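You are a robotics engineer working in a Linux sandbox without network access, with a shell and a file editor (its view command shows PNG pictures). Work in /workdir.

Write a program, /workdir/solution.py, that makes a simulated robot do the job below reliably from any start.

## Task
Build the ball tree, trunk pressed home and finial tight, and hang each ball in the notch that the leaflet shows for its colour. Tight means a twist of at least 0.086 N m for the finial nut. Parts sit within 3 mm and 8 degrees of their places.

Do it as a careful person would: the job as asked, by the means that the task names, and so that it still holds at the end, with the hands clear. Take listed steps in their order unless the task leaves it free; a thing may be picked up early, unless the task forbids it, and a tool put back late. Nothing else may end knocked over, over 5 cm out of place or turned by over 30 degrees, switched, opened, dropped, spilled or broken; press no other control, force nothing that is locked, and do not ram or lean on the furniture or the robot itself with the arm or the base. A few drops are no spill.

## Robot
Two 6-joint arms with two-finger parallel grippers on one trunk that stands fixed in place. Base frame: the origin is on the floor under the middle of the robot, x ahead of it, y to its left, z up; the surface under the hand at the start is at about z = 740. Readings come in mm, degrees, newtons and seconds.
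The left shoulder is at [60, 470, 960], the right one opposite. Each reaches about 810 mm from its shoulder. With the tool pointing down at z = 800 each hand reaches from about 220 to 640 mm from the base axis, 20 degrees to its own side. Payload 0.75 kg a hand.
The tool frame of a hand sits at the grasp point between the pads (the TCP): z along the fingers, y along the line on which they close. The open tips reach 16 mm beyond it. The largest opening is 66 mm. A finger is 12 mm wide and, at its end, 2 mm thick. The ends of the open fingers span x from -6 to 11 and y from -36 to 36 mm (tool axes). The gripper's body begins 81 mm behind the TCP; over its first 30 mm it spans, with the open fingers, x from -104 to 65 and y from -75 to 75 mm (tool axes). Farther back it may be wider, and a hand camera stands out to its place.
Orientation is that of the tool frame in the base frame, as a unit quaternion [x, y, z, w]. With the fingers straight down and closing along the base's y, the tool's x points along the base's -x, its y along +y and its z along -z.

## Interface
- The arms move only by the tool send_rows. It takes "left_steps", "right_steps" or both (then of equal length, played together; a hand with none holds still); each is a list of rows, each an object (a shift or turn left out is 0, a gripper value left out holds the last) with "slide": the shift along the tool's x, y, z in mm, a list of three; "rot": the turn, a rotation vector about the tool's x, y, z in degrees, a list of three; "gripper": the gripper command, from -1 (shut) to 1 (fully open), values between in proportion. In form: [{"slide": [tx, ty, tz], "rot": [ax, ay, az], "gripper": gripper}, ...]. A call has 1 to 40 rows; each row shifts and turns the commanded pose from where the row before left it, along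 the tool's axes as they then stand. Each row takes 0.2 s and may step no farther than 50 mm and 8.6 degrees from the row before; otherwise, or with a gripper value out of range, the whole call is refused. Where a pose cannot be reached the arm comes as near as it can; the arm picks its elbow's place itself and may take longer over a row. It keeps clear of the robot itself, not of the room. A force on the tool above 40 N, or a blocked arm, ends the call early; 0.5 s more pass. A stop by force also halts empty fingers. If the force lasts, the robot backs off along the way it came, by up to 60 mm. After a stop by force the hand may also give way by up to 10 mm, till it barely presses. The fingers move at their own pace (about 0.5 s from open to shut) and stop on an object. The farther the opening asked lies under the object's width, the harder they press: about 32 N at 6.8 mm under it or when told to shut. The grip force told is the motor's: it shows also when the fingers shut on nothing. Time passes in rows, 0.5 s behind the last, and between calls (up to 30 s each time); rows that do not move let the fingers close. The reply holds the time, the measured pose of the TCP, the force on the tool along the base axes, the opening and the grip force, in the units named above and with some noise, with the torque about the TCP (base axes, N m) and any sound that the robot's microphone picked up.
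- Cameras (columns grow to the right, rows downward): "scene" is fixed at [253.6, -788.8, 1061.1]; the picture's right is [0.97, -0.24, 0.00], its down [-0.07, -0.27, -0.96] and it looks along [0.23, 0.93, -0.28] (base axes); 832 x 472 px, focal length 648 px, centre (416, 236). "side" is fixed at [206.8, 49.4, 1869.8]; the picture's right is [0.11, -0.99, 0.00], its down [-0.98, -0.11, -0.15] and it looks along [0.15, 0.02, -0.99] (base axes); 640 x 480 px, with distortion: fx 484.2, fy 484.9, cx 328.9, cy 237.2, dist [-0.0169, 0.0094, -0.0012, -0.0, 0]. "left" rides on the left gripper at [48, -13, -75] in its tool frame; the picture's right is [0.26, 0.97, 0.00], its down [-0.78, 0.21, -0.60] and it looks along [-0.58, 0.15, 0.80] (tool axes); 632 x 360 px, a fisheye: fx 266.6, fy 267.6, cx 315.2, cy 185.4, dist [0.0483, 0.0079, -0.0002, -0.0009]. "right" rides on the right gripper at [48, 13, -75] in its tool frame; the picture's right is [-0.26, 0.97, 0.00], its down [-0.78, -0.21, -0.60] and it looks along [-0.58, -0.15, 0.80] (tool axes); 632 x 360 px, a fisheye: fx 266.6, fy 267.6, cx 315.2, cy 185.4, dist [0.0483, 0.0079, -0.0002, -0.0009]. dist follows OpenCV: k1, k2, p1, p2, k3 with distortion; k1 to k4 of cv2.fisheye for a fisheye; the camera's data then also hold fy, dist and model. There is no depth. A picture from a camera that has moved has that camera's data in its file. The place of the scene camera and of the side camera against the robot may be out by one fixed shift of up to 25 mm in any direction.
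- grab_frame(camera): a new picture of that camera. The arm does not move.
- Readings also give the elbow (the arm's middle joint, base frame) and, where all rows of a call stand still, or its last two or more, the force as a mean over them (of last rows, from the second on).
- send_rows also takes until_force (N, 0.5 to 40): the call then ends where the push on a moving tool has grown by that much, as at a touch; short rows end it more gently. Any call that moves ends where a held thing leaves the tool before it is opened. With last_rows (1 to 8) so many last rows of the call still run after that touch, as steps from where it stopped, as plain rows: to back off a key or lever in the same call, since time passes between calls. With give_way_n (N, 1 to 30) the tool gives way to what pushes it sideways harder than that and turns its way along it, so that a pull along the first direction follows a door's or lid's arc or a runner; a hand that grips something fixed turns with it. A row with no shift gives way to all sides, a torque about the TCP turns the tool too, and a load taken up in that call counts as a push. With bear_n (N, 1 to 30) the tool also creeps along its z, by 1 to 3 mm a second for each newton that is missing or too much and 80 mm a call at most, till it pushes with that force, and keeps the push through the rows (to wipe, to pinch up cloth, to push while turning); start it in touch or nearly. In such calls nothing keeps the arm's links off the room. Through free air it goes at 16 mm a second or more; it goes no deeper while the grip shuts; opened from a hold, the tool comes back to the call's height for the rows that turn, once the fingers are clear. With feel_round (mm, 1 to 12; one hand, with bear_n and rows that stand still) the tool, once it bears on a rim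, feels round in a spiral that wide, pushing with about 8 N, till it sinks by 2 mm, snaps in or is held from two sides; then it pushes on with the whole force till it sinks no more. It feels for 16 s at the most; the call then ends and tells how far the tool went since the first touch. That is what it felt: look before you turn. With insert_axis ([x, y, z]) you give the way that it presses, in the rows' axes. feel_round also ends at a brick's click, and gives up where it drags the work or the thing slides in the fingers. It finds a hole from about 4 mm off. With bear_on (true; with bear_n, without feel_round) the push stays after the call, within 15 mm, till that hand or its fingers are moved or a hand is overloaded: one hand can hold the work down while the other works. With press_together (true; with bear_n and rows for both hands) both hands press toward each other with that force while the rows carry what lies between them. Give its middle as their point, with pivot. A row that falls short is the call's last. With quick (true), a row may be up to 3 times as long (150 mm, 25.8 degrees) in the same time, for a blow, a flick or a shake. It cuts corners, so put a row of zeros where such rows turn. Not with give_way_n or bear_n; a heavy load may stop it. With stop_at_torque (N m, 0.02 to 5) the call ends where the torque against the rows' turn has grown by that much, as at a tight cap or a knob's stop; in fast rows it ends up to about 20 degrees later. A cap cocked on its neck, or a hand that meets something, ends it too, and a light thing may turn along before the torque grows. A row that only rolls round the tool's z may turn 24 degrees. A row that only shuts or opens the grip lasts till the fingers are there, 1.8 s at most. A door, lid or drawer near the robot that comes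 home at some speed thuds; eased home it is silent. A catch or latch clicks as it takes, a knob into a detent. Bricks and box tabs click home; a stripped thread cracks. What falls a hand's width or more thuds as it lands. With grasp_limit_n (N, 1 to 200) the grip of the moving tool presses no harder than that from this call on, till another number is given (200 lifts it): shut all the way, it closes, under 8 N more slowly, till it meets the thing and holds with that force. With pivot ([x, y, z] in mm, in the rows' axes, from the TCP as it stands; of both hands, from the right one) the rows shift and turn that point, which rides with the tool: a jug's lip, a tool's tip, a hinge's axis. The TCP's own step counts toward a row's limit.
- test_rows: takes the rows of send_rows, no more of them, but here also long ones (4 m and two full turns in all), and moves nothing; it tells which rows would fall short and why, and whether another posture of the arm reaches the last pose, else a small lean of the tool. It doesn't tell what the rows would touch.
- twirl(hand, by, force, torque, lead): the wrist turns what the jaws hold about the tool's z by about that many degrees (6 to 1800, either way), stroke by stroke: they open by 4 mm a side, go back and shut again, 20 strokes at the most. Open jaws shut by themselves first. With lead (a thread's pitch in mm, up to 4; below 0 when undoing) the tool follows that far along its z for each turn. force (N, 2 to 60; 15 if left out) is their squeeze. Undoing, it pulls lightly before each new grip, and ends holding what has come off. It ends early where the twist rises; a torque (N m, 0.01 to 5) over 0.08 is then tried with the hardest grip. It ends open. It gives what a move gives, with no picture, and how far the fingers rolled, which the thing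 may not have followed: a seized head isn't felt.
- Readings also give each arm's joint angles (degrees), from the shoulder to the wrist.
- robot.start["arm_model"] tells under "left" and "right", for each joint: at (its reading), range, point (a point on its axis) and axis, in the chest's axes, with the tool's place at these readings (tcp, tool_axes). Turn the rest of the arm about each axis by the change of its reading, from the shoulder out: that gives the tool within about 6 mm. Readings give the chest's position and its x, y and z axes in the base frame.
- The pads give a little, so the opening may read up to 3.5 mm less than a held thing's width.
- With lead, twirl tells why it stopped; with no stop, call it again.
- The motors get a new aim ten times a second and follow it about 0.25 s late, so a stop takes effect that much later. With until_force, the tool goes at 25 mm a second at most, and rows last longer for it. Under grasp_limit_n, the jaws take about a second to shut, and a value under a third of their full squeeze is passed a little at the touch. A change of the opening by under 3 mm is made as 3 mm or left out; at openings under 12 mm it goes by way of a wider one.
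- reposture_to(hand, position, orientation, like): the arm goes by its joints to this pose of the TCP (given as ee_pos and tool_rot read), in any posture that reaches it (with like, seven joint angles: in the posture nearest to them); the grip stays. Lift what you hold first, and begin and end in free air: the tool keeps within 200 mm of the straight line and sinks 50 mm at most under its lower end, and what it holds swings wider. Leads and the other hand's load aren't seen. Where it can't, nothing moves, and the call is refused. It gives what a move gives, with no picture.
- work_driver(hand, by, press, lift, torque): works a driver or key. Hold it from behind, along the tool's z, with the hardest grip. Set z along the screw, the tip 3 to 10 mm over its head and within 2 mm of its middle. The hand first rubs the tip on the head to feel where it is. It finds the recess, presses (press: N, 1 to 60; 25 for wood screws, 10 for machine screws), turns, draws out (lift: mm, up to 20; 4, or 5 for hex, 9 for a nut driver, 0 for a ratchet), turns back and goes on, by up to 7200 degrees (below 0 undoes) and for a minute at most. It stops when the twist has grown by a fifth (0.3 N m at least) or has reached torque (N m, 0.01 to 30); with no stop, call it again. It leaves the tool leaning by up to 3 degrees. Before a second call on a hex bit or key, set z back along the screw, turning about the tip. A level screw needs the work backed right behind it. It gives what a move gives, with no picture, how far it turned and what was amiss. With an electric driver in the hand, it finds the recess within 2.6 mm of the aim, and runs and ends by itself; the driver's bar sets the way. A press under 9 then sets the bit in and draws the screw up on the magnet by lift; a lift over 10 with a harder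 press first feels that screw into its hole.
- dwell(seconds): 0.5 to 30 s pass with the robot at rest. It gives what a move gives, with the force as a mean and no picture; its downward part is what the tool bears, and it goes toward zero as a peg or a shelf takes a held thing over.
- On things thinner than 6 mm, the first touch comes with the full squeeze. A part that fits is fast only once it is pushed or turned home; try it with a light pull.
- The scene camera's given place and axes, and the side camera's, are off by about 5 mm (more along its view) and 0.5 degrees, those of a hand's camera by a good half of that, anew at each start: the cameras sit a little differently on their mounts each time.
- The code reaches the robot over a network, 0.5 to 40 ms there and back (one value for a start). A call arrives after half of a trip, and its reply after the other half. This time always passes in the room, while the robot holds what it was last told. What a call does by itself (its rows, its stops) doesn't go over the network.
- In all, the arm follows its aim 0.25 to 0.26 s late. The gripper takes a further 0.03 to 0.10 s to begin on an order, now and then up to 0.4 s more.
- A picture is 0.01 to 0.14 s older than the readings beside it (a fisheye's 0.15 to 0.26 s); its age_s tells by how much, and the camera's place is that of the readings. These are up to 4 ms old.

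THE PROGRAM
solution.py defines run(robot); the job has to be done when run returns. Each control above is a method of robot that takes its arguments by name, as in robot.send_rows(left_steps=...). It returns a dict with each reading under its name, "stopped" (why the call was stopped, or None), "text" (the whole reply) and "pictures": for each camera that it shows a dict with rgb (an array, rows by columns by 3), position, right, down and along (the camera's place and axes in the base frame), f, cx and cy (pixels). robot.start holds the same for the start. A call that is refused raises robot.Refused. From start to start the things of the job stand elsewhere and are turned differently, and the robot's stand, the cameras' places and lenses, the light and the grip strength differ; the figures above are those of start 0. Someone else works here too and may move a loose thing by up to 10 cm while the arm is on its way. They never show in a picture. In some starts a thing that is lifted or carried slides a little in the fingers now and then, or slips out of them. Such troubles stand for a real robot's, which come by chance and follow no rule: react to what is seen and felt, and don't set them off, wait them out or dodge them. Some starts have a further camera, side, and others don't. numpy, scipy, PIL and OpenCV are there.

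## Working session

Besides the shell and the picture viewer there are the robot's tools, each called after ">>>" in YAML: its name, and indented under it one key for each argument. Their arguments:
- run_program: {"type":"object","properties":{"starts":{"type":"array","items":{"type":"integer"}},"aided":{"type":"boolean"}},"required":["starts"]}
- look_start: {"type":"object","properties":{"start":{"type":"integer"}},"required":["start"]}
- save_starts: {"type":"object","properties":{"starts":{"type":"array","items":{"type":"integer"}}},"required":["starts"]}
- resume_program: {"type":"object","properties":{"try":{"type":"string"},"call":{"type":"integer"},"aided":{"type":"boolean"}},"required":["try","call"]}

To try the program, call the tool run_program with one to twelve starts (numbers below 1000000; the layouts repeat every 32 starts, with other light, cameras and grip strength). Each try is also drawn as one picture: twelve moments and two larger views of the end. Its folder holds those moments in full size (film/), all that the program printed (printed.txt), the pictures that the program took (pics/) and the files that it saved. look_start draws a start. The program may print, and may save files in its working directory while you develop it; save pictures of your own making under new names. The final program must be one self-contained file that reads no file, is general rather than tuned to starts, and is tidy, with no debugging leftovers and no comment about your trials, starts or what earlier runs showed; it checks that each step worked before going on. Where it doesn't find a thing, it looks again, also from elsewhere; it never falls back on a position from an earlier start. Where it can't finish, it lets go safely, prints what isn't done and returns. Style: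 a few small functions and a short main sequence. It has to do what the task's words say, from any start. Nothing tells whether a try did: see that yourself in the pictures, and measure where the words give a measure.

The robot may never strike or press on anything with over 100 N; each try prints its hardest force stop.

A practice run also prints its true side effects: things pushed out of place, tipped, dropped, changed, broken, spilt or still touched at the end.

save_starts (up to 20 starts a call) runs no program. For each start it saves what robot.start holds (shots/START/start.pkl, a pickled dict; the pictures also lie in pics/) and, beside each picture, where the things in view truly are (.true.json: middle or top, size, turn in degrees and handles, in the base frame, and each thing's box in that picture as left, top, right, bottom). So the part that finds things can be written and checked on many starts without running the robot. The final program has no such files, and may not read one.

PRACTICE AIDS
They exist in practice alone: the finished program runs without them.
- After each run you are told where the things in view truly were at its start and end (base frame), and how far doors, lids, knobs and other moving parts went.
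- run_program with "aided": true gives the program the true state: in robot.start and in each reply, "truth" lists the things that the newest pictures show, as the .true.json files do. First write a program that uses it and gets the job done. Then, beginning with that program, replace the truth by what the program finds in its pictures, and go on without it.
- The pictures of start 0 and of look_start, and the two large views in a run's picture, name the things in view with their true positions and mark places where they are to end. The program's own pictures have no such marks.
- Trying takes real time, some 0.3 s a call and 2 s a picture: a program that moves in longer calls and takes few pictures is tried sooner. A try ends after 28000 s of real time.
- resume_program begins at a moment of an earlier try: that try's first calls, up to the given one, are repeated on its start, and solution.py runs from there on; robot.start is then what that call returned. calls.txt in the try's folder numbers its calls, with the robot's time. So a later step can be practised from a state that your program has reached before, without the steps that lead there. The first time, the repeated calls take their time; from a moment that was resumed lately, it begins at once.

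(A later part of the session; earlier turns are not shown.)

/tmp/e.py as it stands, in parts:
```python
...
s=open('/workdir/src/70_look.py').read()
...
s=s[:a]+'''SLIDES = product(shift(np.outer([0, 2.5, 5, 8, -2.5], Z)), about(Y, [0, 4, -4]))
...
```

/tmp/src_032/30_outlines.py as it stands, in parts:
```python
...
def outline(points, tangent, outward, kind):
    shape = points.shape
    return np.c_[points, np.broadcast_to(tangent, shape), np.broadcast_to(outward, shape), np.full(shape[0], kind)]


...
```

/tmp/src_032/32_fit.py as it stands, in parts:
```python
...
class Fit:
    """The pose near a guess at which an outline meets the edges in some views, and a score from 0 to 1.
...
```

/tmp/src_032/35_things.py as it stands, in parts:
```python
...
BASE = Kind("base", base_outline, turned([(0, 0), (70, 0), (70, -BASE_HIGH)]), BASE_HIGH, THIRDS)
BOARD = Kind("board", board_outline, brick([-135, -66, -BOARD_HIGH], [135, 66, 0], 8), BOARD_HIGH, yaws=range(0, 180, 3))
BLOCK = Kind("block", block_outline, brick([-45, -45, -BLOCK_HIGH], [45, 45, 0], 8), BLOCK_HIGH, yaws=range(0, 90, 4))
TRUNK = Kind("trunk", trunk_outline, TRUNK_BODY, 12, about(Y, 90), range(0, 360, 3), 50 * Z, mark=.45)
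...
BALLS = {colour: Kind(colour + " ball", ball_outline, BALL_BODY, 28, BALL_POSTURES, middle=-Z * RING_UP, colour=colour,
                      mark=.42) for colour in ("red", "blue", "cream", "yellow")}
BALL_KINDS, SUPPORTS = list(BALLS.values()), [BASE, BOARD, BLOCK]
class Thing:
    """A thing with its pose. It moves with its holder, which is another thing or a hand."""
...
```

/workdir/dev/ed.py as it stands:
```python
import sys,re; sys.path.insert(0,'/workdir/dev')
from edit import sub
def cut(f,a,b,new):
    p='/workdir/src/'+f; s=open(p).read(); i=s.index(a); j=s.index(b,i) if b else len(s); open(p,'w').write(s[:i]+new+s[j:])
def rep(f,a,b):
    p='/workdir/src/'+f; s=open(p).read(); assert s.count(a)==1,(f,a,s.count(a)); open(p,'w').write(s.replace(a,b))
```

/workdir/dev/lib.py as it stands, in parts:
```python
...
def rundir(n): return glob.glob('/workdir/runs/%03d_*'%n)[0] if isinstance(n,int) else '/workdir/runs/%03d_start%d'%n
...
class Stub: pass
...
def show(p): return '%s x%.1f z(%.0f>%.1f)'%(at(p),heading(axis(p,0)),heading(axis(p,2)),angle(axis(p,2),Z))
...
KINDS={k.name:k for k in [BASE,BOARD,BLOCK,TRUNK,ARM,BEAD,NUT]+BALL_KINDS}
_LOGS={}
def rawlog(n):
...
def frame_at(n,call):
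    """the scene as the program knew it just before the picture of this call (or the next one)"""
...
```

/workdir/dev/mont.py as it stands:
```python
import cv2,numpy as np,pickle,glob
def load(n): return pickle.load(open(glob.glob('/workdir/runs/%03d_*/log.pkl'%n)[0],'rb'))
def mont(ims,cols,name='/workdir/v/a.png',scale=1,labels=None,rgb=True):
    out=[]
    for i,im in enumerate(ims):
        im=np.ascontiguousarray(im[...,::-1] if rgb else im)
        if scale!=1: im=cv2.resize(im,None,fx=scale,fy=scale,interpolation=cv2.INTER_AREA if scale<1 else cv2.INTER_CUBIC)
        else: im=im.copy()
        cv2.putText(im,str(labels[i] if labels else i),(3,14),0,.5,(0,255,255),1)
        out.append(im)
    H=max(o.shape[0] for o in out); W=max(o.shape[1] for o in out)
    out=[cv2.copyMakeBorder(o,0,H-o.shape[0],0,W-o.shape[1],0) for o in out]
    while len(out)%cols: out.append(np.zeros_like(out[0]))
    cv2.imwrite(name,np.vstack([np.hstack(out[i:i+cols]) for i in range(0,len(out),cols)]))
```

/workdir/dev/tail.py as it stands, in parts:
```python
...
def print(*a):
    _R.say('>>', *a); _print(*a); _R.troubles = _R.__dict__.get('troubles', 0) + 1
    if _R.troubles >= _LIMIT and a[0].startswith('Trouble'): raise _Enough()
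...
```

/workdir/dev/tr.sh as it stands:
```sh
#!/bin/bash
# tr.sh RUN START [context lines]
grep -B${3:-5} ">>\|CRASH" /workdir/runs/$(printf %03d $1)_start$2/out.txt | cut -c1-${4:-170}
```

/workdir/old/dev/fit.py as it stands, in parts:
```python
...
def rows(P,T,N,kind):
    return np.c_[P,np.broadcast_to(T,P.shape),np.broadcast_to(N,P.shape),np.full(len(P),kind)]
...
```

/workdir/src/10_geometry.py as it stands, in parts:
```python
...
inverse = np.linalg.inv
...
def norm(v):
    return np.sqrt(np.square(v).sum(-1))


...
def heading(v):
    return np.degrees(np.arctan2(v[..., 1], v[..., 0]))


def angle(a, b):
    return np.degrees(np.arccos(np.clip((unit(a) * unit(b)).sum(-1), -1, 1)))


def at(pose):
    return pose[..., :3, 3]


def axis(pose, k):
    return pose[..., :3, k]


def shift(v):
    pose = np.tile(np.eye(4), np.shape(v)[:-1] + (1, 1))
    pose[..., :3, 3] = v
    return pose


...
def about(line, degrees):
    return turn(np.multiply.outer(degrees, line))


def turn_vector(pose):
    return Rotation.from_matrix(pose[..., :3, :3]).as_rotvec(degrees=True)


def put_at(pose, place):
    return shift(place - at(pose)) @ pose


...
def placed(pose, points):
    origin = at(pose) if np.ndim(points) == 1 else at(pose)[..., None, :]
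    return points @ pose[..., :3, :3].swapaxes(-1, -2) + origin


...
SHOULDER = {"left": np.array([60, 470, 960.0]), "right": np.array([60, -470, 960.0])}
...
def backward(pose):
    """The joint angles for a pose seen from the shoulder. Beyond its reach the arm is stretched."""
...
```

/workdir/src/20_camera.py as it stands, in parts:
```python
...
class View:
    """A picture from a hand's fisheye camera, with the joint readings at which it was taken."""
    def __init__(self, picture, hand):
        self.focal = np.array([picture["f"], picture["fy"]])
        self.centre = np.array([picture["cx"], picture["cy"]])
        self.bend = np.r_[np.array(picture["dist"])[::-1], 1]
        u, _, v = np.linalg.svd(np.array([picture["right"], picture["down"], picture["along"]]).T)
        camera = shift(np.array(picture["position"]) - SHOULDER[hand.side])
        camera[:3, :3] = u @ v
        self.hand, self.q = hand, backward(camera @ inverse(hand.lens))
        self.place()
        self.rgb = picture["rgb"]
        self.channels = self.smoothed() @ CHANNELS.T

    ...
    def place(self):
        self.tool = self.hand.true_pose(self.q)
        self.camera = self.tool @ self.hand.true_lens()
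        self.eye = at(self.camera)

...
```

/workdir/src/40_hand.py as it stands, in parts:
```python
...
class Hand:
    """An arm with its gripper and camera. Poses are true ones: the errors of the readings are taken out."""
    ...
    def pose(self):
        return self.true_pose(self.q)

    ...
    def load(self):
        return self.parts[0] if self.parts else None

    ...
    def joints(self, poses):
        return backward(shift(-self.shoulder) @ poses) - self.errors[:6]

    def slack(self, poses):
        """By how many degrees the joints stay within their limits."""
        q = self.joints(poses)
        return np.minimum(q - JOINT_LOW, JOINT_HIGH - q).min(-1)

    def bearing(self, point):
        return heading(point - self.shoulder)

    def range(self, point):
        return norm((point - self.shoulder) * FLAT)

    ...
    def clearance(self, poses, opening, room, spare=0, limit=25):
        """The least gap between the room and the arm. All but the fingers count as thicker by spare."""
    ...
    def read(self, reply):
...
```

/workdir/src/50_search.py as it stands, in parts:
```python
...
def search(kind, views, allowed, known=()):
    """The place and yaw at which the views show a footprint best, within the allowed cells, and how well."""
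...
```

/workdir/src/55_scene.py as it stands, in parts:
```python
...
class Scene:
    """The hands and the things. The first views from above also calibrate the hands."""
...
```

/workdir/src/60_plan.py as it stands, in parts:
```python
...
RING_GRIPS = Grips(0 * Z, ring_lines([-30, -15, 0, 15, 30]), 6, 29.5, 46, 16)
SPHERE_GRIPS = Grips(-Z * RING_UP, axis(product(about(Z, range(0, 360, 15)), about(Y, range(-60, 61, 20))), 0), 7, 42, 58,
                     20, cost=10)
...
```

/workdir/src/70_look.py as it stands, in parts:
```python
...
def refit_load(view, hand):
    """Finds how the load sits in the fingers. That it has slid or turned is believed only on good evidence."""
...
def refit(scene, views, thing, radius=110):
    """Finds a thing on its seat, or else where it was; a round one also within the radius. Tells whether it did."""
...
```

View /workdir/v/a.png

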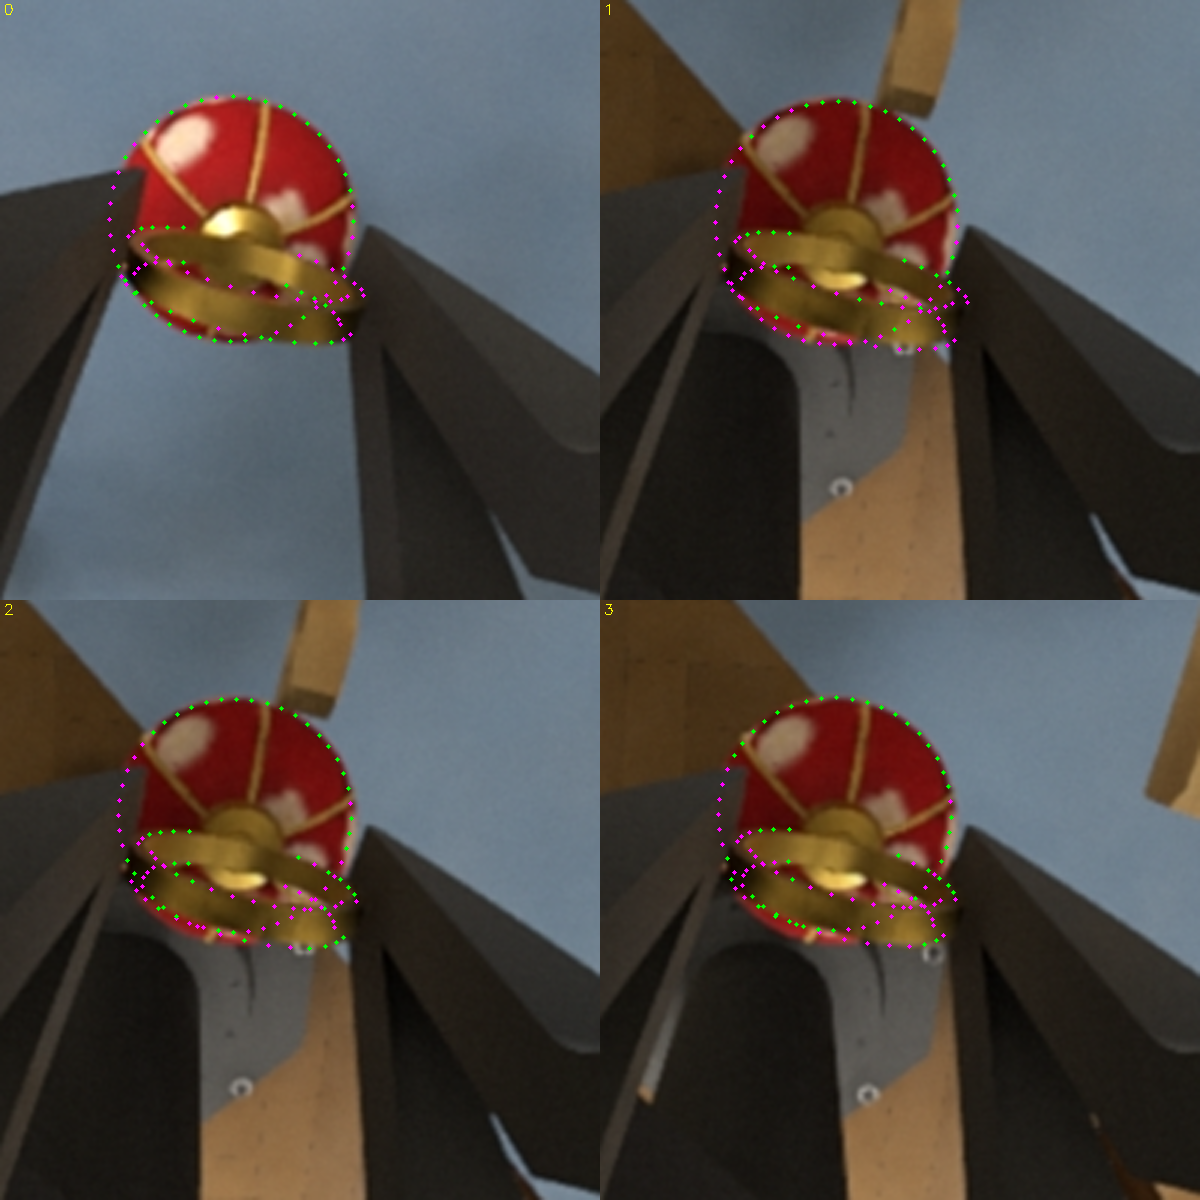

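```bash
cd /workdir; cat > dev/inhand.py <<'E'
"""collects all in-hand views of some runs"""
import sys; sys.path.insert(0,'/workdir/dev')
from lib import *
import lib
def inhand(n):
    L=rawlog(n); rb=Stub(); rb.start=L[0][2]; i=0; last=L[0][2]; st=None; out=[]
    for name,k,r in L[1:]:
        if name=='note':
            if 'state' in k: st=k['state']
            continue
        i+=1
        if name!='grab_frame': last=r if 'left_ee_pos' in r else last; continue
        if st and any(t[1]==k['camera'] for t in st['things']): out.append(dict(n=n,call=i,st=st,last={a:b for a,b in last.items() if a not in('pictures','truth','text')},cam=k['camera'],pic=r['pictures'][k['camera']],truth=r.get('truth')))
    lib._LOGS.clear(); return out
def build(d):
    rb=Stub(); rb.start=d['last']; h=Hand(rb,d['cam']); s=d['st']['hands'][d['cam']=='right']; h.errors=s['errors']; h.table_tones=s['tones']; h.grips=globals()[s['grips'][0]]
    T=[Thing(KINDS[k],loc) for k,_,loc,_ in d['st']['things']]
    for t,(_,ho,_,rest) in zip(T,d['st']['things']):
        t.rest=rest
        if ho is not None and ho not in SHOULDER or ho==d['cam']: t.holder=h if ho==d['cam'] else T[ho]; t.holder.parts.append(t)
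    pic=dict(d['pic']); pic['rgb']=cv2.imdecode(pic['rgb'],1); return h,View(pic,h)
def miss(d,t):
    c=placed(t.pose,Z*{'base':-14,'trunk':90,'finial':3.5}.get(t.kind.name,-27 if t.kind in BALL_KINDS else 0))
    U=[u for u in d['truth'] if {'arm':'notched','trunk':'tree trunk'}.get(t.kind.name,t.kind.name) in u['name']]
    if not U: return np.zeros(3)*np.nan,np.nan
    u=min(U,key=lambda u:norm(u['centre']-c)); return u['centre']-c,u['tilt']-t.tilt
if __name__=='__main__':
    out=[]
    for n in eval(sys.argv[1]): out+=inhand(n)
    pickle.dump(out,open(sys.argv[2],'wb')); print(len(out))
E
python3 dev/inhand.py "[(34,s) for s in (0,1,2,3,5,13,17,23)]" /tmp/ih34.pk
cat > /tmp/a.py <<'E'
import sys; sys.path.insert(0,'/workdir/dev')
from inhand import *
D=pickle.load(open('/tmp/ih34.pk','rb')); prev=None; res=[]
for i,d in enumerate(D):
    h,v=build(d); L=h.load; key=(d['n'],d['cam'],L.kind.name,L.rest.tobytes())
    nxt=D[i+1] if i+1<len(D) else None
    share=np.nan
    if prev and prev[0]==key:
        g=Fit([v],lambda _:prev[1],L.pose,[.01]*6,(2,)); share=g.match; seen=g.seen
    before=L.local.copy(); refit_load(v,h); f=Fit([v],L.outline,L.pose,[.01]*6,(2,)); rows=L.outline(placed(inverse(L.pose),v.eye))
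    if not np.isnan(share): res.append((share,seen,len(prev[1]),d['n'][1],d['call'],L.kind.name,norm(placed(L.local,h.grips.point)-placed(before,h.grips.point)),norm(turn_vector(inverse(before)@L.local)),f.score))
    prev=key,rows[f.good>.7]
pickle.dump(res,open('/tmp/res.pk','wb'))
print(len(res),np.histogram([r[0] for r in res],np.arange(0,1.01,.1))[0])
for r in sorted(res):
    if r[0]<.66 or r[6]>1.8 or r[7]>3: print('%.2f seen%.2f n%d  %d/%d %s moved %.1f %.1fdeg score%.2f'%r)
E
time python3 /tmp/a.py
```

```text
647
463 [ 10  11  14  21  25  39  47  73 111 112]
0.00 seen1.00 n2  17/1294 cream ball moved 0.0 0.0deg score0.02
0.00 seen1.00 n3  17/1288 cream ball moved 0.0 0.0deg score0.05
0.04 seen0.45 n58  2/657 finial moved 2.3 0.7deg score0.75
0.05 seen1.00 n57  13/605 finial moved 1.2 0.4deg score0.72
0.05 seen1.00 n47  5/949 red ball moved 2.6 3.7deg score0.62
0.06 seen1.00 n60  17/1635 yellow ball moved 0.7 14.4deg score0.68
0.09 seen0.99 n67  3/1625 yellow ball moved 6.0 22.1deg score0.58
0.09 seen1.00 n53  2/1421 cream ball moved 7.3 0.8deg score0.68
0.10 seen0.91 n87  17/1227 cream ball moved 1.0 0.5deg score0.48
0.10 seen0.91 n55  0/728 finial moved 1.3 1.3deg score0.72
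0.11 seen0.97 n147  3/201 base moved 3.2 6.5deg score0.72
0.12 seen0.98 n51  5/581 finial moved 2.8 1.2deg score0.82
0.14 seen0.98 n55  23/1247 blue ball moved 1.2 0.3deg score0.70
0.14 seen1.00 n51  3/1629 yellow ball moved 0.0 0.0deg score0.11
0.15 seen0.96 n71  1/1554 yellow ball moved 3.3 0.8deg score0.68
0.16 seen0.95 n55  5/1270 blue ball moved 3.7 2.3deg score0.57
0.17 seen0.97 n72  5/1130 cream ball moved 3.8 0.7deg score0.70
0.18 seen0.98 n159  1/447 arm moved 3.4 0.8deg score0.67
0.19 seen0.98 n42  1/1440 yellow ball moved 1.6 0.8deg score0.39
0.20 seen0.70 n47  0/684 finial moved 1.2 1.1deg score0.85
0.20 seen1.00 n43  23/1360 cream ball moved 0.8 0.1deg score0.58
0.21 seen0.93 n67  5/1220 blue ball moved 1.4 0.4deg score0.55
0.23 seen1.00 n84  3/111 trunk moved 0.4 0.2deg score0.65
0.23 seen0.85 n73  5/1517 yellow ball moved 1.4 0.6deg score0.61
0.24 seen0.99 n150  5/320 arm moved 4.4 1.0deg score0.71
0.25 seen1.00 n44  17/530 finial moved 0.8 0.4deg score0.65
0.25 seen0.99 n77  0/1759 cream ball moved 1.5 0.4deg score0.67
0.26 seen1.00 n67  13/962 red ball moved 1.0 0.2deg score0.56
0.26 seen0.67 n172  0/338 arm moved 1.0 0.9deg score0.59
0.26 seen0.96 n79  17/472 bead moved 0.8 0.8deg score0.71
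0.27 seen1.00 n44  23/926 red ball moved 1.0 0.2deg score0.60
0.27 seen0.98 n63  13/1071 red ball moved 0.9 0.3deg score0.47
0.27 seen0.94 n31  0/1655 cream ball moved 0.8 3.9deg score0.49
0.27 seen0.93 n56  2/1480 cream ball moved 1.1 0.3deg score0.43
0.30 seen1.00 n44  3/840 finial moved 1.1 6.6deg score0.45
0.30 seen0.99 n280  3/632 base moved 1.9 3.3deg score0.69
0.30 seen1.00 n43  0/731 finial moved 0.8 0.5deg score0.88
0.30 seen0.98 n61  0/1151 red ball moved 1.4 2.4deg score0.60
0.31 seen0.95 n83  5/109 trunk moved 0.5 0.4deg score0.70
0.31 seen0.97 n38  13/915 red ball moved 1.4 0.0deg score0.91
0.32 seen1.00 n171  0/467 arm moved 1.0 0.4deg score0.67
0.33 seen0.98 n60  23/1287 blue ball moved 0.8 0.3deg score0.56
0.33 seen0.80 n71  0/1399 red ball moved 2.8 0.7deg score0.67
0.34 seen1.00 n54  13/965 red ball moved 0.7 0.2deg score0.56
0.34 seen0.98 n49  23/1027 red ball moved 0.7 0.4deg score0.48
0.34 seen0.98 n93  0/581 bead moved 0.5 0.6deg score0.79
0.35 seen0.91 n70  17/1629 yellow ball moved 0.8 1.3deg score0.62
0.35 seen0.82 n65  5/531 finial moved 0.4 0.1deg score0.60
0.35 seen0.99 n67  3/1563 cream ball moved 1.0 0.2deg score0.77
0.35 seen0.90 n30  23/1203 blue ball moved 0.5 0.0deg score0.84
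0.37 seen1.00 n41  13/1123 red ball moved 0.9 0.3deg score0.48
0.37 seen0.91 n54  23/1094 blue ball moved 1.6 0.2deg score0.42
0.38 seen1.00 n71  1/1324 cream ball moved 0.6 0.1deg score0.71
0.38 seen1.00 n49  23/1033 red ball moved 0.7 0.3deg score0.63
0.39 seen1.00 n63  17/930 red ball moved 1.1 0.9deg score0.70
0.40 seen1.00 n57  1/973 red ball moved 1.1 1.0deg score0.74
0.40 seen0.89 n38  5/1226 blue ball moved 0.5 0.1deg score0.52
0.41 seen0.99 n159  17/357 arm moved 1.1 0.1deg score0.67
0.41 seen0.99 n83  17/108 trunk moved 0.7 0.2deg score0.71
0.42 seen0.98 n88  0/587 bead moved 0.5 0.3deg score0.78
0.42 seen0.99 n79  3/117 trunk moved 0.8 0.2deg score0.63
0.42 seen0.91 n77  13/1429 cream ball moved 0.6 0.2deg score0.65
0.42 seen1.00 n83  23/524 bead moved 0.5 0.2deg score0.74
0.43 seen0.96 n51  3/790 finial moved 0.7 0.6deg score0.89
0.43 seen0.96 n72  23/1575 yellow ball moved 0.7 0.1deg score0.85
0.44 seen0.96 n148  1/241 arm moved 0.6 0.1deg score0.76
0.45 seen1.00 n55  17/1043 blue ball moved 0.2 0.7deg score0.59
0.45 seen0.97 n86  0/111 trunk moved 0.6 0.4deg score0.53
0.45 seen0.97 n160  1/192 base moved 0.4 2.4deg score0.66
0.46 seen0.99 n75  5/1175 blue ball moved 0.6 0.1deg score0.83
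0.46 seen0.98 n66  1/1604 yellow ball moved 0.6 0.2deg score0.77
0.46 seen0.98 n49  23/1462 cream ball moved 0.5 0.4deg score0.46
0.46 seen1.00 n6  3/1633 yellow ball moved 0.0 0.0deg score0.05
0.46 seen0.98 n63  1/1560 yellow ball moved 0.6 0.3deg score0.81
0.47 seen0.99 n84  3/324 bead moved 0.4 0.5deg score0.79
0.47 seen1.00 n32  5/1080 blue ball moved 0.6 0.0deg score0.96
0.48 seen0.99 n74  13/1259 blue ball moved 0.6 0.5deg score0.61
0.48 seen0.96 n71  17/978 red ball moved 0.3 0.6deg score0.63
0.49 seen0.94 n81  3/362 bead moved 0.5 0.4deg score0.85
0.49 seen0.97 n37  5/1223 blue ball moved 0.5 0.1deg score0.56
0.50 seen0.99 n85  17/294 bead moved 0.5 0.3deg score0.76
0.50 seen0.98 n53  0/1402 red ball moved 0.5 0.2deg score0.71
0.50 seen1.00 n4  17/1291 cream ball moved 0.0 0.0deg score0.03
0.50 seen1.00 n57  23/1622 yellow ball moved 0.6 0.5deg score0.57
0.50 seen1.00 n120  3/562 arm moved 0.7 0.4deg score0.73
0.51 seen1.00 n69  1/1607 yellow ball moved 0.7 0.1deg score0.81
0.51 seen0.94 n49  13/1500 cream ball moved 0.9 0.5deg score0.53
0.51 seen0.77 n69  17/1585 yellow ball moved 0.6 0.4deg score0.76
0.51 seen0.99 n89  0/584 bead moved 0.5 0.4deg score0.77
0.51 seen0.99 n80  0/403 bead moved 0.6 0.1deg score0.70
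0.52 seen1.00 n112  17/111 trunk moved 0.4 0.1deg score0.79
0.52 seen1.00 n61  2/1593 yellow ball moved 0.5 0.8deg score0.72
0.52 seen1.00 n74  2/308 bead moved 0.4 0.3deg score0.64
0.52 seen0.94 n66  2/1257 blue ball moved 0.3 0.4deg score0.42
0.52 seen0.90 n30  3/843 finial moved 1.4 0.9deg score0.73
0.52 seen0.92 n75  23/1411 cream ball moved 1.0 0.3deg score0.66
0.52 seen0.97 n58  5/1124 cream ball moved 1.0 0.5deg score0.82
0.52 seen0.95 n309  5/418 base moved 0.5 0.5deg score0.57
0.55 seen1.00 n73  3/688 bead moved 0.5 0.2deg score0.72
0.55 seen0.97 n78  13/1617 yellow ball moved 0.9 0.7deg score0.80
0.55 seen1.00 n78  13/505 bead moved 0.8 0.3deg score0.76
0.55 seen0.98 n64  17/1172 cream ball moved 0.7 0.7deg score0.61
0.56 seen1.00 n48  3/846 finial moved 0.9 2.6deg score0.69
0.57 seen1.00 n121  23/111 trunk moved 0.5 0.1deg score0.76
0.57 seen0.94 n35  2/1304 blue ball moved 0.7 0.8deg score0.54
0.57 seen0.88 n64  17/1582 yellow ball moved 1.0 0.2deg score0.78
0.57 seen1.00 n56  13/1262 blue ball moved 0.7 0.4deg score0.50
0.57 seen0.96 n53  1/1260 blue ball moved 0.7 1.8deg score0.60
0.58 seen0.93 n42  2/1008 red ball moved 0.7 0.1deg score0.58
0.58 seen1.00 n74  23/1619 yellow ball moved 0.5 0.3deg score0.59
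0.58 seen1.00 n37  0/1450 red ball moved 0.5 0.5deg score0.42
0.59 seen0.97 n72  5/1127 cream ball moved 0.6 0.3deg score0.84
0.59 seen0.98 n42  23/1030 red ball moved 0.9 0.8deg score0.61
0.59 seen1.00 n287  0/531 base moved 0.0 0.8deg score0.55
0.59 seen0.99 n306  1/513 base moved 0.3 0.5deg score0.60
0.59 seen0.97 n67  2/1072 red ball moved 0.6 0.4deg score0.54
0.59 seen1.00 n43  23/665 finial moved 0.4 0.7deg score0.73
0.60 seen0.91 n56  13/647 finial moved 0.5 0.5deg score0.81
0.60 seen0.94 n66  17/933 red ball moved 0.6 0.4deg score0.73
0.60 seen0.98 n41  1/1491 yellow ball moved 4.0 6.6deg score0.58
0.61 seen1.00 n60  5/1465 yellow ball moved 0.6 0.4deg score0.64
0.61 seen0.90 n63  23/1417 cream ball moved 0.5 0.2deg score0.66
0.61 seen0.99 n147  13/396 arm moved 0.8 0.1deg score0.70
0.61 seen0.97 n69  2/311 bead moved 0.4 0.2deg score0.67
0.62 seen0.94 n53  17/606 finial moved 0.8 0.2deg score0.73
0.62 seen0.98 n48  17/1106 blue ball moved 0.5 0.3deg score0.57
0.62 seen0.76 n54  0/1192 red ball moved 6.5 2.5deg score0.51
0.63 seen0.98 n82  13/508 bead moved 0.5 0.3deg score0.76
0.63 seen0.84 n62  1/624 finial moved 1.0 0.5deg score0.95
0.63 seen1.00 n165  1/238 arm moved 0.5 0.1deg score0.74
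0.64 seen0.97 n68  23/1140 blue ball moved 1.7 1.2deg score0.67
0.64 seen0.99 n313  13/455 base moved 0.5 0.3deg score0.58
0.64 seen0.91 n34  5/1335 cream ball moved 0.4 0.9deg score0.69
0.64 seen1.00 n81  1/107 trunk moved 0.1 0.7deg score0.62
0.64 seen0.89 n47  2/1124 red ball moved 0.3 1.0deg score0.54
0.65 seen1.00 n51  13/968 red ball moved 0.6 0.3deg score0.55
0.65 seen0.98 n44  1/1386 cream ball moved 0.3 0.5deg score0.51
0.65 seen0.97 n78  13/1620 yellow ball moved 0.5 0.2deg score0.72
0.65 seen0.98 n64  3/1290 blue ball moved 0.9 0.3deg score0.67
0.65 seen0.77 n60  0/734 finial moved 1.1 0.8deg score0.92
0.65 seen0.96 n45  0/1447 red ball moved 0.4 0.9deg score0.41
0.66 seen0.99 n172  13/393 arm moved 0.4 0.3deg score0.73
0.69 seen0.93 n14  17/1373 cream ball moved 1.1 69.0deg score0.55
0.85 seen0.86 n35  1/1443 yellow ball moved 1.9 2.9deg score0.42
real	4m0.809s
user	4m0.965s
sys	0m0.486s
```

```bash
cd /workdir; cat dev/dry.py | head -70; cat > /tmp/a.py <<'E'
import sys; sys.path.insert(0,'/workdir/dev')
from lib import *
sc,v=frame_at((34,0),1844); h=sc.hands[0]
print(at(v.tool)-at(v.hand.pose),turn_vector(inverse(v.tool)@v.hand.pose),h.errors)
b=max([t for t in sc.things if t.kind is BALLS['yellow']],key=lambda t:at(t.pose)[0]); b.pose=put_at(about(Z,173),[727,123.5,807]); print(show(b.pose),h.range(b.middle),h.bearing(b.middle))
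room=sc.room(aim=b)
for g in (RING_GRIPS,SPHERE_GRIPS):
    T=b.pose@g.poses; s=h.slack(T); ln=angle(axis(T,2),-Z); ok=np.where((s>-12)&(ln<75))[0]
    cl=h.clearance(T[ok],g.opening,room,3,20)
    for i,c in list(zip(ok,cl))[:14]: print('%.1f lean %.0f cl %.1f'%(s[i],ln[i],c),h.joints(T[i]))
    print(len(ok))
E
python3 /tmp/a.py
```

```text
import sys; sys.path.insert(0,'/workdir/dev')
from lib import *
START=pickle.load(open('/workdir/shots/0/start.pkl','rb'))
def fake(s,seed=0):
    rng=np.random.default_rng(s+100*seed); rb=Stub(); rb.start=START; sc=Scene.__new__(Scene); sc.hands=[Hand(rb,h) for h in SHOULDER]; sc.things=T=true_things(TRUTH0[str(s)]); sc.lost=set()
    sc.base,sc.board,sc.block,sc.trunk=[[t for t in T if t.kind is k][0] for k in (BASE,BOARD,BLOCK,TRUNK)]; sc.trunk.give_to(sc.block)
    b=sc.board.middle; x0=min(b[0]-165,min(t.middle[0] for t in T)-18); lx=max(b[0]+200,max(t.middle[0] for t in T if t.middle[1]<b[1]+260)+70)
    top=(GRID[...,0]>x0)&(GRID[...,0]<x0+700)&(GRID[...,1]>b[1]-380)&(GRID[...,1]<b[1]+860)&~((GRID[...,0]>lx)&(GRID[...,1]<b[1]+170))
    top=top.astype(np.uint8); border=cv2.morphologyEx(top,cv2.MORPH_GRADIENT,np.ones((4,4)))*(GRID[...,0]>x0+10)*(GRID[...,1]>b[1]-370)
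    feet=GRID[::3,::3][border[::3,::3]>0]; sc.walls=np.concatenate([feet+(Z+.4*X)*h for h in range(0,420,10)]); sc.top=top>0
    for t in T:
        if t.kind in BALL_KINDS and t.tilt>45:
            c=t.middle*FLAT+Z*761; R0=put_at(t.pose,0*Z); O=Room([u.points for u in T if u is not t],floor=0); best=-99
            for i in range(40):
                p=t.kind.posed(c,about(Z,rng.uniform(0,360))@R0); g=O.distance(placed(p,RING_POINTS)).min()
                if g>best: best=g; t.pose=p
                if g>-3: break
    return sc
def lean(p): return angle(axis(p,2),-Z)
def apply(sc,t,p):
    pick=t.pose@p.grip; t.give_to(None); pl=p.places; t.pose=shift(-placed(put_at(pl.site(p.site),0*Z),pl.entry[-1]))@p.path[-1]@inverse(p.grip)
    return '%s%d>%d'%(p.hand.side[0],lean(pick),lean(p.path[-1]))
def why(sc,t):
    print('   WHY',t.kind.name,t.middle,show(t.pose),'ranges',[int(h.range(t.middle)) for h in sc.hands],'near',[(u.kind.name[:5],int(cKDTree(u.points).query(t.points)[0].min())) for u in sorted([u for u in sc.things if u is not t],key=lambda u:cKDTree(u.points).query(t.points)[0].min())[:4]],'wall',int(cKDTree(sc.walls).query(t.middle)[0]))
    for h in sc.hands:
        for g in HANDLES[t.kind]:
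            e=effort(h,t.pose@g.poses); c=grip_costs(h,t.pose,g,sc.room(aim=t),way_out(t)); c0=grip_costs(h,t.pose,g,Room([],[t.points]),way_out(t))
            if np.isfinite(e).any(): print('      ',h.side,g.width,'reach',np.isfinite(e).sum(),'alone',np.isfinite(c0).sum(),'free',np.isfinite(c).sum())
def plot(sc,name='/workdir/v/a.png'):
    im=np.full((750,1300,3),255,np.uint8); P=lambda p:np.c_[800-p[:,1],900-p[:,0]].astype(int)
    for u in P(sc.walls[sc.walls[:,2]<745]): cv2.circle(im,tuple(u.tolist()),1,(0,0,0),-1)
    col={'wood':(60,120,180),'green':(0,160,0),'red':(0,0,220),'blue':(200,50,0),'cream':(160,160,160),'yellow':(0,200,220)}
    for t in sc.things:
        for u in P(t.points): cv2.circle(im,tuple(u.tolist()),1,col[t.kind.colour],-1)
    if name: cv2.imwrite(name,im)
    return im
[0.1 0.8 0.9] [0. 0. 0.] [-1.   0.9 -0.4  4.2 -1.5 -1.8 -1.4 -2.1  3.3  1.6  1.5 -5.7  0.1 -0.3 -0.2]
[727.  123.5 807. ] x173.0 z(0>0.0) 751.9068727792309 -27.26469412423118
-11.1 lean 71 cl 5.0 [-36.3  81.1  21.9  71.5  42.1 -54.2]
-3.7 lean 68 cl 9.1 [-34.6  73.7  35.5  75.9  34.  -74.6]
-8.5 lean 61 cl 9.1 [-34.6  78.5  21.1  51.9  41.  -49.9]
-0.9 lean 75 cl 9.2 [ -33.2   70.9   46.   106.3   29.6 -118.7]
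0.3 lean 67 cl 3.9 [-32.8  69.7  43.4  82.6  26.1 -95.5]
-0.3 lean 60 cl -2.0 [-32.3  70.3  37.1  53.8  28.3 -67. ]
-5.4 lean 52 cl -1.7 [-31.6  75.4  22.4  30.2  38.9 -43. ]
2.7 lean 68 cl -10.8 [ -30.9   67.3   48.9   97.8   19.3 -124. ]
3.3 lean 61 cl -24.4 [-29.9  66.7  45.3  57.4  16.7 -83.6]
1.9 lean 54 cl -26.9 [-28.8  68.1  38.   21.2  23.5 -47.4]
-6.0 lean 47 cl -13.5 [-27.6  74.6  21.    4.3  39.1 -30.5]
3.4 lean 71 cl -17.8 [ -29.1   66.4   52.7  127.5   15.9 -166.6]
2.3 lean 64 cl -38.8 [ -27.5   65.2   50.5   90.6    6.3 -129. ]
4.2 lean 58 cl -40.0 [-25.9  65.8  45.5  -9.5  11.8 -28.4]
30
-5.4 lean 60 cl -5.9 [ -32.2   75.4   34.9   59.1   26.8 -162.8]
-1.9 lean 60 cl -13.2 [ -29.7   71.9   42.6   62.5   15.7 -166.1]
-0.5 lean 61 cl -28.3 [ -27.1   70.5   46.    55.5    5.4 -158.1]
-0.8 lean 62 cl -48.0 [-24.4  70.8  46.4 -93.2   7.9  -8.3]
-2.7 lean 64 cl -48.9 [-21.8  72.7  43.7 -94.1  17.6  -6.4]
-6.5 lean 67 cl -41.7 [-19.3  76.5  37.2 -89.9  27.3 -10.2]
-6.4 lean 48 cl -44.9 [ -24.4   76.4   26.3  -17.2   30.9 -101.8]
-6.0 lean 53 cl -43.1 [-22.1  76.   29.4 -38.4  28.8 -81.2]
-8.4 lean 57 cl -44.3 [-19.8  78.4  27.1 -55.7  32.2 -64.7]
-11.2 lean 60 cl -5.0 [ -33.9   81.2   23.    54.5   36.4 -164.6]
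-6.4 lean 61 cl -5.8 [ -31.7   74.1   38.4   65.1   23.4 -176.4]
-1.3 lean 62 cl -10.8 [-29.2  71.3  45.2  80.2  12.7 169.2]
-0.5 lean 64 cl -31.5 [-26.6  70.5  48.3 149.6   5.4 101.1]
-1.2 lean 67 cl -49.4 [ -24.    71.2   48.4 -133.4   11.6   25.5]
256
```

```bash
cd /workdir; cat > /tmp/a.py <<'E'
import sys; sys.path.insert(0,'/workdir/dev')
from inhand import *
np.set_printoptions(precision=2)
D=pickle.load(open('/tmp/ih34.pk','rb')); G=collections.defaultdict(list)
for d in D:
    rb=Stub(); rb.start=d['last']; h=Hand(rb,d['cam']); p=d['pic']
    u,_,v=np.linalg.svd(np.array([p['right'],p['down'],p['along']]).T); cam=shift(np.array(p['position'])-SHOULDER[h.side]); cam[:3,:3]=u@v
    m=inverse(h.reading)@cam@inverse(h.lens); m2=inverse(h.reading)@cam
    G[d['n'][1],d['cam']].append(np.r_[at(m),turn_vector(m),at(m2)])
for k,v in G.items(): print(k,len(v),np.mean(v,0),np.std(v,0)[:6])
print(D[0]['pic']['position'],D[0]['pic']['right'],D[0]['last']['left_tool_rot'],D[0]['last']['left_joint angles'],D[0]['last']['left_ee_pos'])
E
python3 /tmp/a.py
```

```text
(0, 'left') 72 [ -0.3   -0.19  -0.7   -0.01   0.05  -0.11  48.27 -12.76 -74.97] [0.3  0.29 0.18 0.06 0.07 0.05]
(0, 'right') 8 [ -0.26   0.46  -0.42   0.01   0.04  -0.05  48.35  12.9  -74.69] [0.56 0.28 0.36 0.05 0.08 0.02]
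(1, 'left') 64 [ -0.39  -0.18  -0.56  -0.     0.05  -0.09  48.18 -12.73 -74.84] [0.24 0.23 0.18 0.06 0.05 0.04]
(1, 'right') 14 [ -0.18   0.19  -0.16   0.01   0.06   0.04  48.39  12.72 -74.45] [0.45 0.46 0.26 0.04 0.02 0.04]
(2, 'left') 74 [ -0.49  -0.31  -0.57  -0.02   0.04   0.13  48.13 -12.7  -74.84] [0.23 0.22 0.14 0.07 0.05 0.05]
(2, 'right') 8 [ -0.35   0.11  -0.05  -0.     0.02   0.23  48.23  12.77 -74.31] [0.31 0.16 0.07 0.05 0.04 0.04]
(3, 'left') 71 [ -0.4   -0.25  -0.65  -0.01   0.05  -0.05  48.18 -12.78 -74.93] [0.27 0.29 0.23 0.06 0.05 0.05]
(3, 'right') 8 [  0.15   0.13   0.     0.02   0.06   0.07  48.71  12.69 -74.28] [0.45 0.32 0.23 0.06 0.05 0.03]
(5, 'left') 65 [ -0.36  -0.18  -0.55  -0.01   0.06  -0.08  48.19 -12.72 -74.85] [0.21 0.21 0.16 0.05 0.05 0.04]
(5, 'right') 16 [ -0.21   0.59  -0.12  -0.02   0.03   0.04  48.39  13.07 -74.39] [0.35 0.36 0.22 0.05 0.05 0.04]
(13, 'left') 71 [ -0.32  -0.28  -0.65  -0.03   0.07  -0.06  48.23 -12.84 -74.94] [0.26 0.2  0.21 0.09 0.09 0.05]
(13, 'right') 14 [ -0.4    0.52   0.34  -0.03   0.08   0.08  48.12  13.02 -73.98] [0.31 0.42 0.14 0.04 0.06 0.05]
(17, 'left') 69 [ -0.42  -0.29  -0.54   0.01   0.05  -0.03  48.16 -12.77 -74.83] [0.23 0.24 0.17 0.05 0.05 0.05]
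(17, 'right') 12 [ -0.26   0.    -0.04  -0.02   0.05   0.08  48.31  12.51 -74.33] [0.27 0.46 0.16 0.04 0.04 0.04]
(23, 'left') 67 [ -0.33  -0.17  -0.61  -0.03   0.05  -0.05  48.24 -12.72 -74.89] [0.27 0.26 0.18 0.07 0.07 0.04]
(23, 'right') 14 [ -0.3    0.17  -0.17  -0.01   0.02   0.06  48.32  12.67 -74.43] [0.45 0.33 0.28 0.06 0.09 0.05]
[ 583.2  496.7 1035.9] [-1.    0.02  0.  ] [-0.602, 0.797, -0.032, -0.027] [-9.4, 38.0, 0.0, 52.7, 4.7, 90.4, 64.7] [583.7, 539.7, 956.9]
```

```bash
cd /workdir; python3 - <<'E'
import glob,re,collections,numpy as np
A=collections.defaultdict(list)
for f in sorted(glob.glob('runs/034_start*/out.txt')):
    cur=None
    for l in open(f):
        if ' PUT ' in l: w=l.split(); cur=(w[3] if 'ball' not in l else 'ball')+'>'+w[w.index('to')+1]
        m=re.search(r'aimed (\S+)/(\d+) \[(.*?)\]',l)
        if m: A[cur].append((float(m[1]),int(m[2]),np.linalg.norm(np.array(m[3].split(),float))))
for k,v in A.items(): print(k,len(v),' '.join('%.2f/%d:%.0f'%x for x in sorted(v)[:14]),'| max shift',sorted(round(x[2]) for x in v)[-4:])
import pickle
S=pickle.load(open('shots/0/start.pkl','rb')); print([j['range'] for j in S['arm_model']['left']['joints']] if 'joints' in S['arm_model']['left'] else S['arm_model']['left'])
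E
grep -c CAUGHT runs/034_start*/out.txt; grep -h "MOVED\|PUT_BACK\|LOOK AGAIN" runs/034_start{1,2,5,13,23}/out.txt; dev/tr.sh 34 1 6; dev/tr.sh 34 13 6
```

```text
trunk>base 8 0.99/70:1 1.00/93:1 1.00/108:2 1.00/110:1 1.00/111:1 1.00/113:2 1.00/114:1 1.00/116:1 | max shift [1, 1, 2, 2]
arm>base 23 0.19/20:7 0.27/25:9 0.29/38:5 0.36/34:6 0.39/86:2 0.42/83:1 0.44/98:1 0.45/94:1 0.46/101:1 0.47/104:1 0.48/106:1 0.48/107:1 0.48/107:1 0.49/102:1 | max shift [6, 7, 7, 9]
bead>base 17 0.17/31:1 0.39/84:1 0.40/82:1 0.42/83:1 0.42/93:0 0.44/81:2 0.48/94:1 0.48/106:1 0.50/88:2 0.54/119:1 0.54/120:1 0.56/109:0 0.60/148:0 0.61/135:0 | max shift [1, 1, 2, 2]
finial>base 8 0.85/197:0 0.86/195:0 0.86/196:1 0.86/212:5 0.88/203:0 0.88/209:0 0.88/211:1 0.90/215:0 | max shift [0, 1, 1, 5]
ball>arm 61 0.00/0:1 0.17/24:1 0.21/26:2 0.24/34:1 0.29/41:2 0.31/44:1 0.32/39:2 0.33/35:1 0.33/43:2 0.35/51:1 0.36/12:2 0.36/51:1 0.43/48:1 0.46/59:3 | max shift [2, 2, 2, 3]
ball>block 4 nan/0:2 nan/0:2 nan/0:1 nan/0:2 | max shift [1, 2, 2, 2]
ball>board 18 0.47/7:2 0.55/6:2 1.00/29:2 1.00/32:2 1.00/33:2 1.00/34:3 1.00/35:4 1.00/35:5 1.00/41:2 1.00/41:2 1.00/44:1 1.00/45:13 1.00/47:0 1.00/55:1 | max shift [3, 4, 5, 13]
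{'at': [-36.09, 2.88, 0.0, 100.04, -0.08, 78.65, -36.05], 'range': [[-175.0, 175.0], [-104.0, 70.0], [0.0, 0.0], [2.0, 178.0], [-175.0, 175.0], [-105.0, 126.0], [-175.0, 175.0]], 'point': [[60.0, 470.0, -48.1], [60.0, 470.0, 0.0], [60.0, 470.0, 0.0], [120.2, 513.9, 296.6], [277.8, 628.7, 251.9], [356.5, 686.1, 229.6], [354.1, 684.6, 124.9]], 'axis': [[0.0, 0.0, -1.0], [-0.589, 0.8081, 0.0], [0.0, 0.0, 0.0], [-0.589, 0.8081, 0.0], [-0.7877, -0.5741, 0.2235], [-0.5888, 0.8083, 0.0013], [0.0229, 0.0151, 0.9996]], 'slides': [False, False, False, False, False, False, False], 'tcp': [352.0, 683.1, 29.9], 'tool_axes': [[-0.9998, -0.001, 0.0222], [-0.0013, 0.9999, -0.015], [-0.0221, -0.0151, -0.9996]]}
runs/034_start0/out.txt:0
runs/034_start1/out.txt:0
runs/034_start13/out.txt:1
runs/034_start17/out.txt:0
runs/034_start2/out.txt:0
runs/034_start23/out.txt:1
runs/034_start3/out.txt:4
runs/034_start5/out.txt:1
[350 580s] LOOK AGAIN
[590 881s] MOVED ASIDE
[1148 1683s] MOVED ASIDE
[343 562s]    sight base 0.68/0.8 0.80/0.7 [-0.  0.  0.] 0.0deg 
[343 562s]    found base [-0.3  0.2  0.4] 0.2deg true+3-3+0 y-160 t0
[343 562s]    entry 0.82 [-0.   0.1  0.2]
[343 562s]   examined bead true+3-3+0 y-161 t0
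[343 562s] BRING arm cpu78
[349 579s]    locate arm 0.00 [387.9 495.2 747.4] x1 z(2>0)
[349 579s] >> Trouble: the arm is not where it was.
--
[1630 2540s]    locate base 0.53 [478.8 431.3 767.6] x60 z(64>0)
[1630 2540s]    sight base 0.64/0.5 0.60/0.5 [-0. -0.  0.] 0.1deg 
[1630 2540s]    found base [ 1.3 -0.1  0.1] 0.3deg true+7-3+0 y-128 t0
[1630 2540s]    entry 0.51 [-0.8 -0.8  0.7]
[1630 2540s]    share 0.88
[1630 2540s]   examined yellow ball true+5-4+1 y138 t1
[1636 2556s] >> The tree is built and all balls hang.
[1449 2147s]    creep [0.1 0.1 0.2] n6 [-3.  -3.   3.5] 
[1460 2171s]    locate cream ball 0.38 [319.5 -14.9 810.9] x128 z(105>10)
[1460 2171s]    share 0.45
[1460 2171s]   examined cream ball true-3-1+6 y-73 t13
[1460 2171s]  PICK cream ball left RING_GRIPS cost11 lean10>0 to arm [296.2 292.6 859.2] x25 z(-112>0)
[1463 2179s]    sight cream ball 0.21/1.0 0.23/1.0 [0. 0. 0.] 0.0deg FAILED
[1463 2179s] >> Trouble: the cream ball is not where it was.
[1470 2191s]    locate cream ball 0.35 [318.3 -25.8 804.4] x-72 z(-177>11)
[1470 2191s]    share 0.59
[1470 2191s]   examined cream ball true-5+5+12 y-73 t13
[1470 2191s]  PICK cream ball left RING_GRIPS cost39 lean20>30 to arm [296.2 292.6 859.2] x-155 z(-112>0)
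[1473 2198s]    sight cream ball 0.20/1.0 0.20/1.0 [0. 0. 0.] 0.0deg FAILED
[1473 2198s] >> Trouble: the cream ball is not where it was.
--
[1665 2493s]    locate base 0.39 [407.  343.1 767. ] x56 z(-14>0)
[1665 2493s]    sight base 0.64/0.6 0.52/0.9 [-0.  0.  0.] 0.0deg 
[1665 2493s]    found base [ 0.2 -0.1  0.4] 0.2deg true+2+0-1 y-64 t0
[1665 2493s]    entry 0.55 [1.5 0.6 0.8]
[1665 2493s]    share 0.81
[1665 2493s]   examined yellow ball true+2+1-1 y118 t4
[1665 2493s] >> The tree is built and all balls hang.
```

```bash
cd /workdir; cat > dev/exset.py <<'E'
"""collects the pairs of views of all examines of loose balls"""
import sys; sys.path.insert(0,'/workdir/dev')
from lib import *
import lib
def collect(n):
    L=rawlog(n); i=0; last=L[0][2]; st=None; G={}; prev=None
    for name,k,r in L[1:]:
        if name=='note':
            if 'state' in k: st=k['state']
            if 'top' in k: top=k
            continue
        i+=1
        if name!='grab_frame': last=r if 'left_ee_pos' in r else last; continue
        d=dict(n=n,call=i,st=st,last={a:b for a,b in last.items() if a not in('pictures','truth','text')},cam=k['camera'],pic=r['pictures'][k['camera']],truth=r.get('truth')); G[i]=prev,d; prev=d
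    lines=open(rundir(n)+'/out.txt').read().split('\n'); out=[]
    for k,l in enumerate(lines[:-2]):
        if 'locate' in l and ' ball' in l and ('examined' in lines[k+2] or 'Trouble' in lines[k+2]) and 'share' not in lines[k-1]:
            c=int(l.split()[0][1:]); out.append(dict(views=G[c],name=' '.join(l.split()[3:5]),pos=np.array(l.split('[')[2].split(']')[0].split(),float),n=n,call=c))
    lib._LOGS.clear(); return out
def scene_of(ds):
    d=ds[-1]; rb=Stub(); rb.start=d['last']; sc=Scene.__new__(Scene); sc.hands=[Hand(rb,h) for h in SHOULDER]; H={h.side:h for h in sc.hands}; st=d['st']
    for h,s in zip(sc.hands,st['hands']): h.errors=s['errors']; h.table_tones=s['tones']; h.grips=globals()[s['grips'][0]] if s['grips'] else None
    sc.things=T=[Thing(KINDS[k],loc) for k,_,loc,_ in st['things']]
    for t,(_,ho,_,rest) in zip(T,st['things']):
        t.rest=rest
        if ho is not None: t.holder=H[ho] if isinstance(ho,str) else T[ho]; t.holder.parts.append(t)
    sc.base,sc.board,sc.block,sc.trunk=[[t for t in T if t.kind is k_][0] for k_ in (BASE,BOARD,BLOCK,TRUNK)]; V=[]
    for d in ds:
        pic=dict(d['pic']); pic['rgb']=cv2.imdecode(pic['rgb'],1); H[d['cam']].read(d['last']); V.append(View(pic,H[d['cam']]))
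    return sc,V
if __name__=='__main__':
    out=[]
    for n in eval(sys.argv[1]): out+=collect(n)
    pickle.dump(out,open(sys.argv[2],'wb')); print(len(out))
E
python3 dev/exset.py "[(34,s) for s in (0,1,2,3,5,13,17,23)]" /tmp/ex34.pk
python3 - <<'E'
import sys; sys.path.insert(0,'/workdir/dev')
from ed import *
rep('20_camera.py','''        u, _, v = np.linalg.svd(np.array([picture["right"], picture["down"], picture["along"]]).T)
        camera = shift(np.array(picture["position"]) - SHOULDER[hand.side])
        camera[:3, :3] = u @ v
        self.hand, self.q = hand, backward(camera @ inverse(hand.lens))
        self.place()
        self.rgb = picture["rgb"]
''','''        self.hand, self.q, self.rgb = hand, hand.q, picture["rgb"]
        self.place()
''')
E
cat > /tmp/a.py <<'E'
import sys; sys.path.insert(0,'/workdir/dev')
from exset import *
D=pickle.load(open('/tmp/ex34.pk','rb')); R=[]
def truth(d,t):
    c=placed(t.pose,-27*Z); u=min([u for u in d['views'][1]['truth'] if t.kind.name in u['name']],key=lambda u:norm(u['centre']-c)); return u,u['centre']-c
if __name__=='__main__':
  t0=time.time()
  for d in D:
    sc,V=scene_of(d['views']); t=min([t for t in sc.things if t.kind.name==d['name'] and not t.holder],key=lambda t:norm(at(t.pose)-d['pos']))
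    ok=refit(sc,V,t); u,e=truth(d,t); R.append((d['n'][1],d['views'][1]['cam'],d['call'],d['name'],ok,e,t.tilt,u['tilt'],(heading(axis(t.pose,0))-u['yaw']+90)%180-90))
  for r in R:
    e=r[5]-np.median([q[5] for q in R if q[0]==r[0]],0)
    if norm(e)>4.5 or abs(r[6]-r[7])>7 or not r[4] or r[7]<30 and abs(r[8])>8: print(*r[:5],e.round(),'tilt %d/%d yaw %d'%r[6:])
  print(len(R),'%.0fs'%(time.time()-t0))
E
cp /tmp/a.py dev/extest.py; python3 dev/extest.py
```

```text
103
0 left 1788 cream ball True [-1.  0. -2.] tilt 19/16 yaw 17
1 right 954 red ball True [-2.  1.  4.] tilt 0/0 yaw 0
1 right 1179 blue ball True [-2. -0.  7.] tilt 0/0 yaw -2
1 left 1583 yellow ball True [ 1.  2. -0.] tilt 19/18 yaw -14
13 left 1460 cream ball True [-0. -0.  6.] tilt 8/13 yaw 6
13 left 1470 cream ball True [-1.  1.  6.] tilt 11/13 yaw 21
17 left 1152 cream ball True [ 0.  9. 15.] tilt 8/0 yaw -13
17 left 1256 cream ball True [1. 0. 8.] tilt 20/15 yaw -15
17 left 1319 cream ball True [-3. -7.  6.] tilt 85/56 yaw 7
17 left 1352 cream ball True [-2. -3.  1.] tilt 78/71 yaw 11
17 left 1612 yellow ball True [-0. -3.  5.] tilt 10/1 yaw 1
23 left 1442 cream ball True [-1. -0.  1.] tilt 10/13 yaw -9
103 47s
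```

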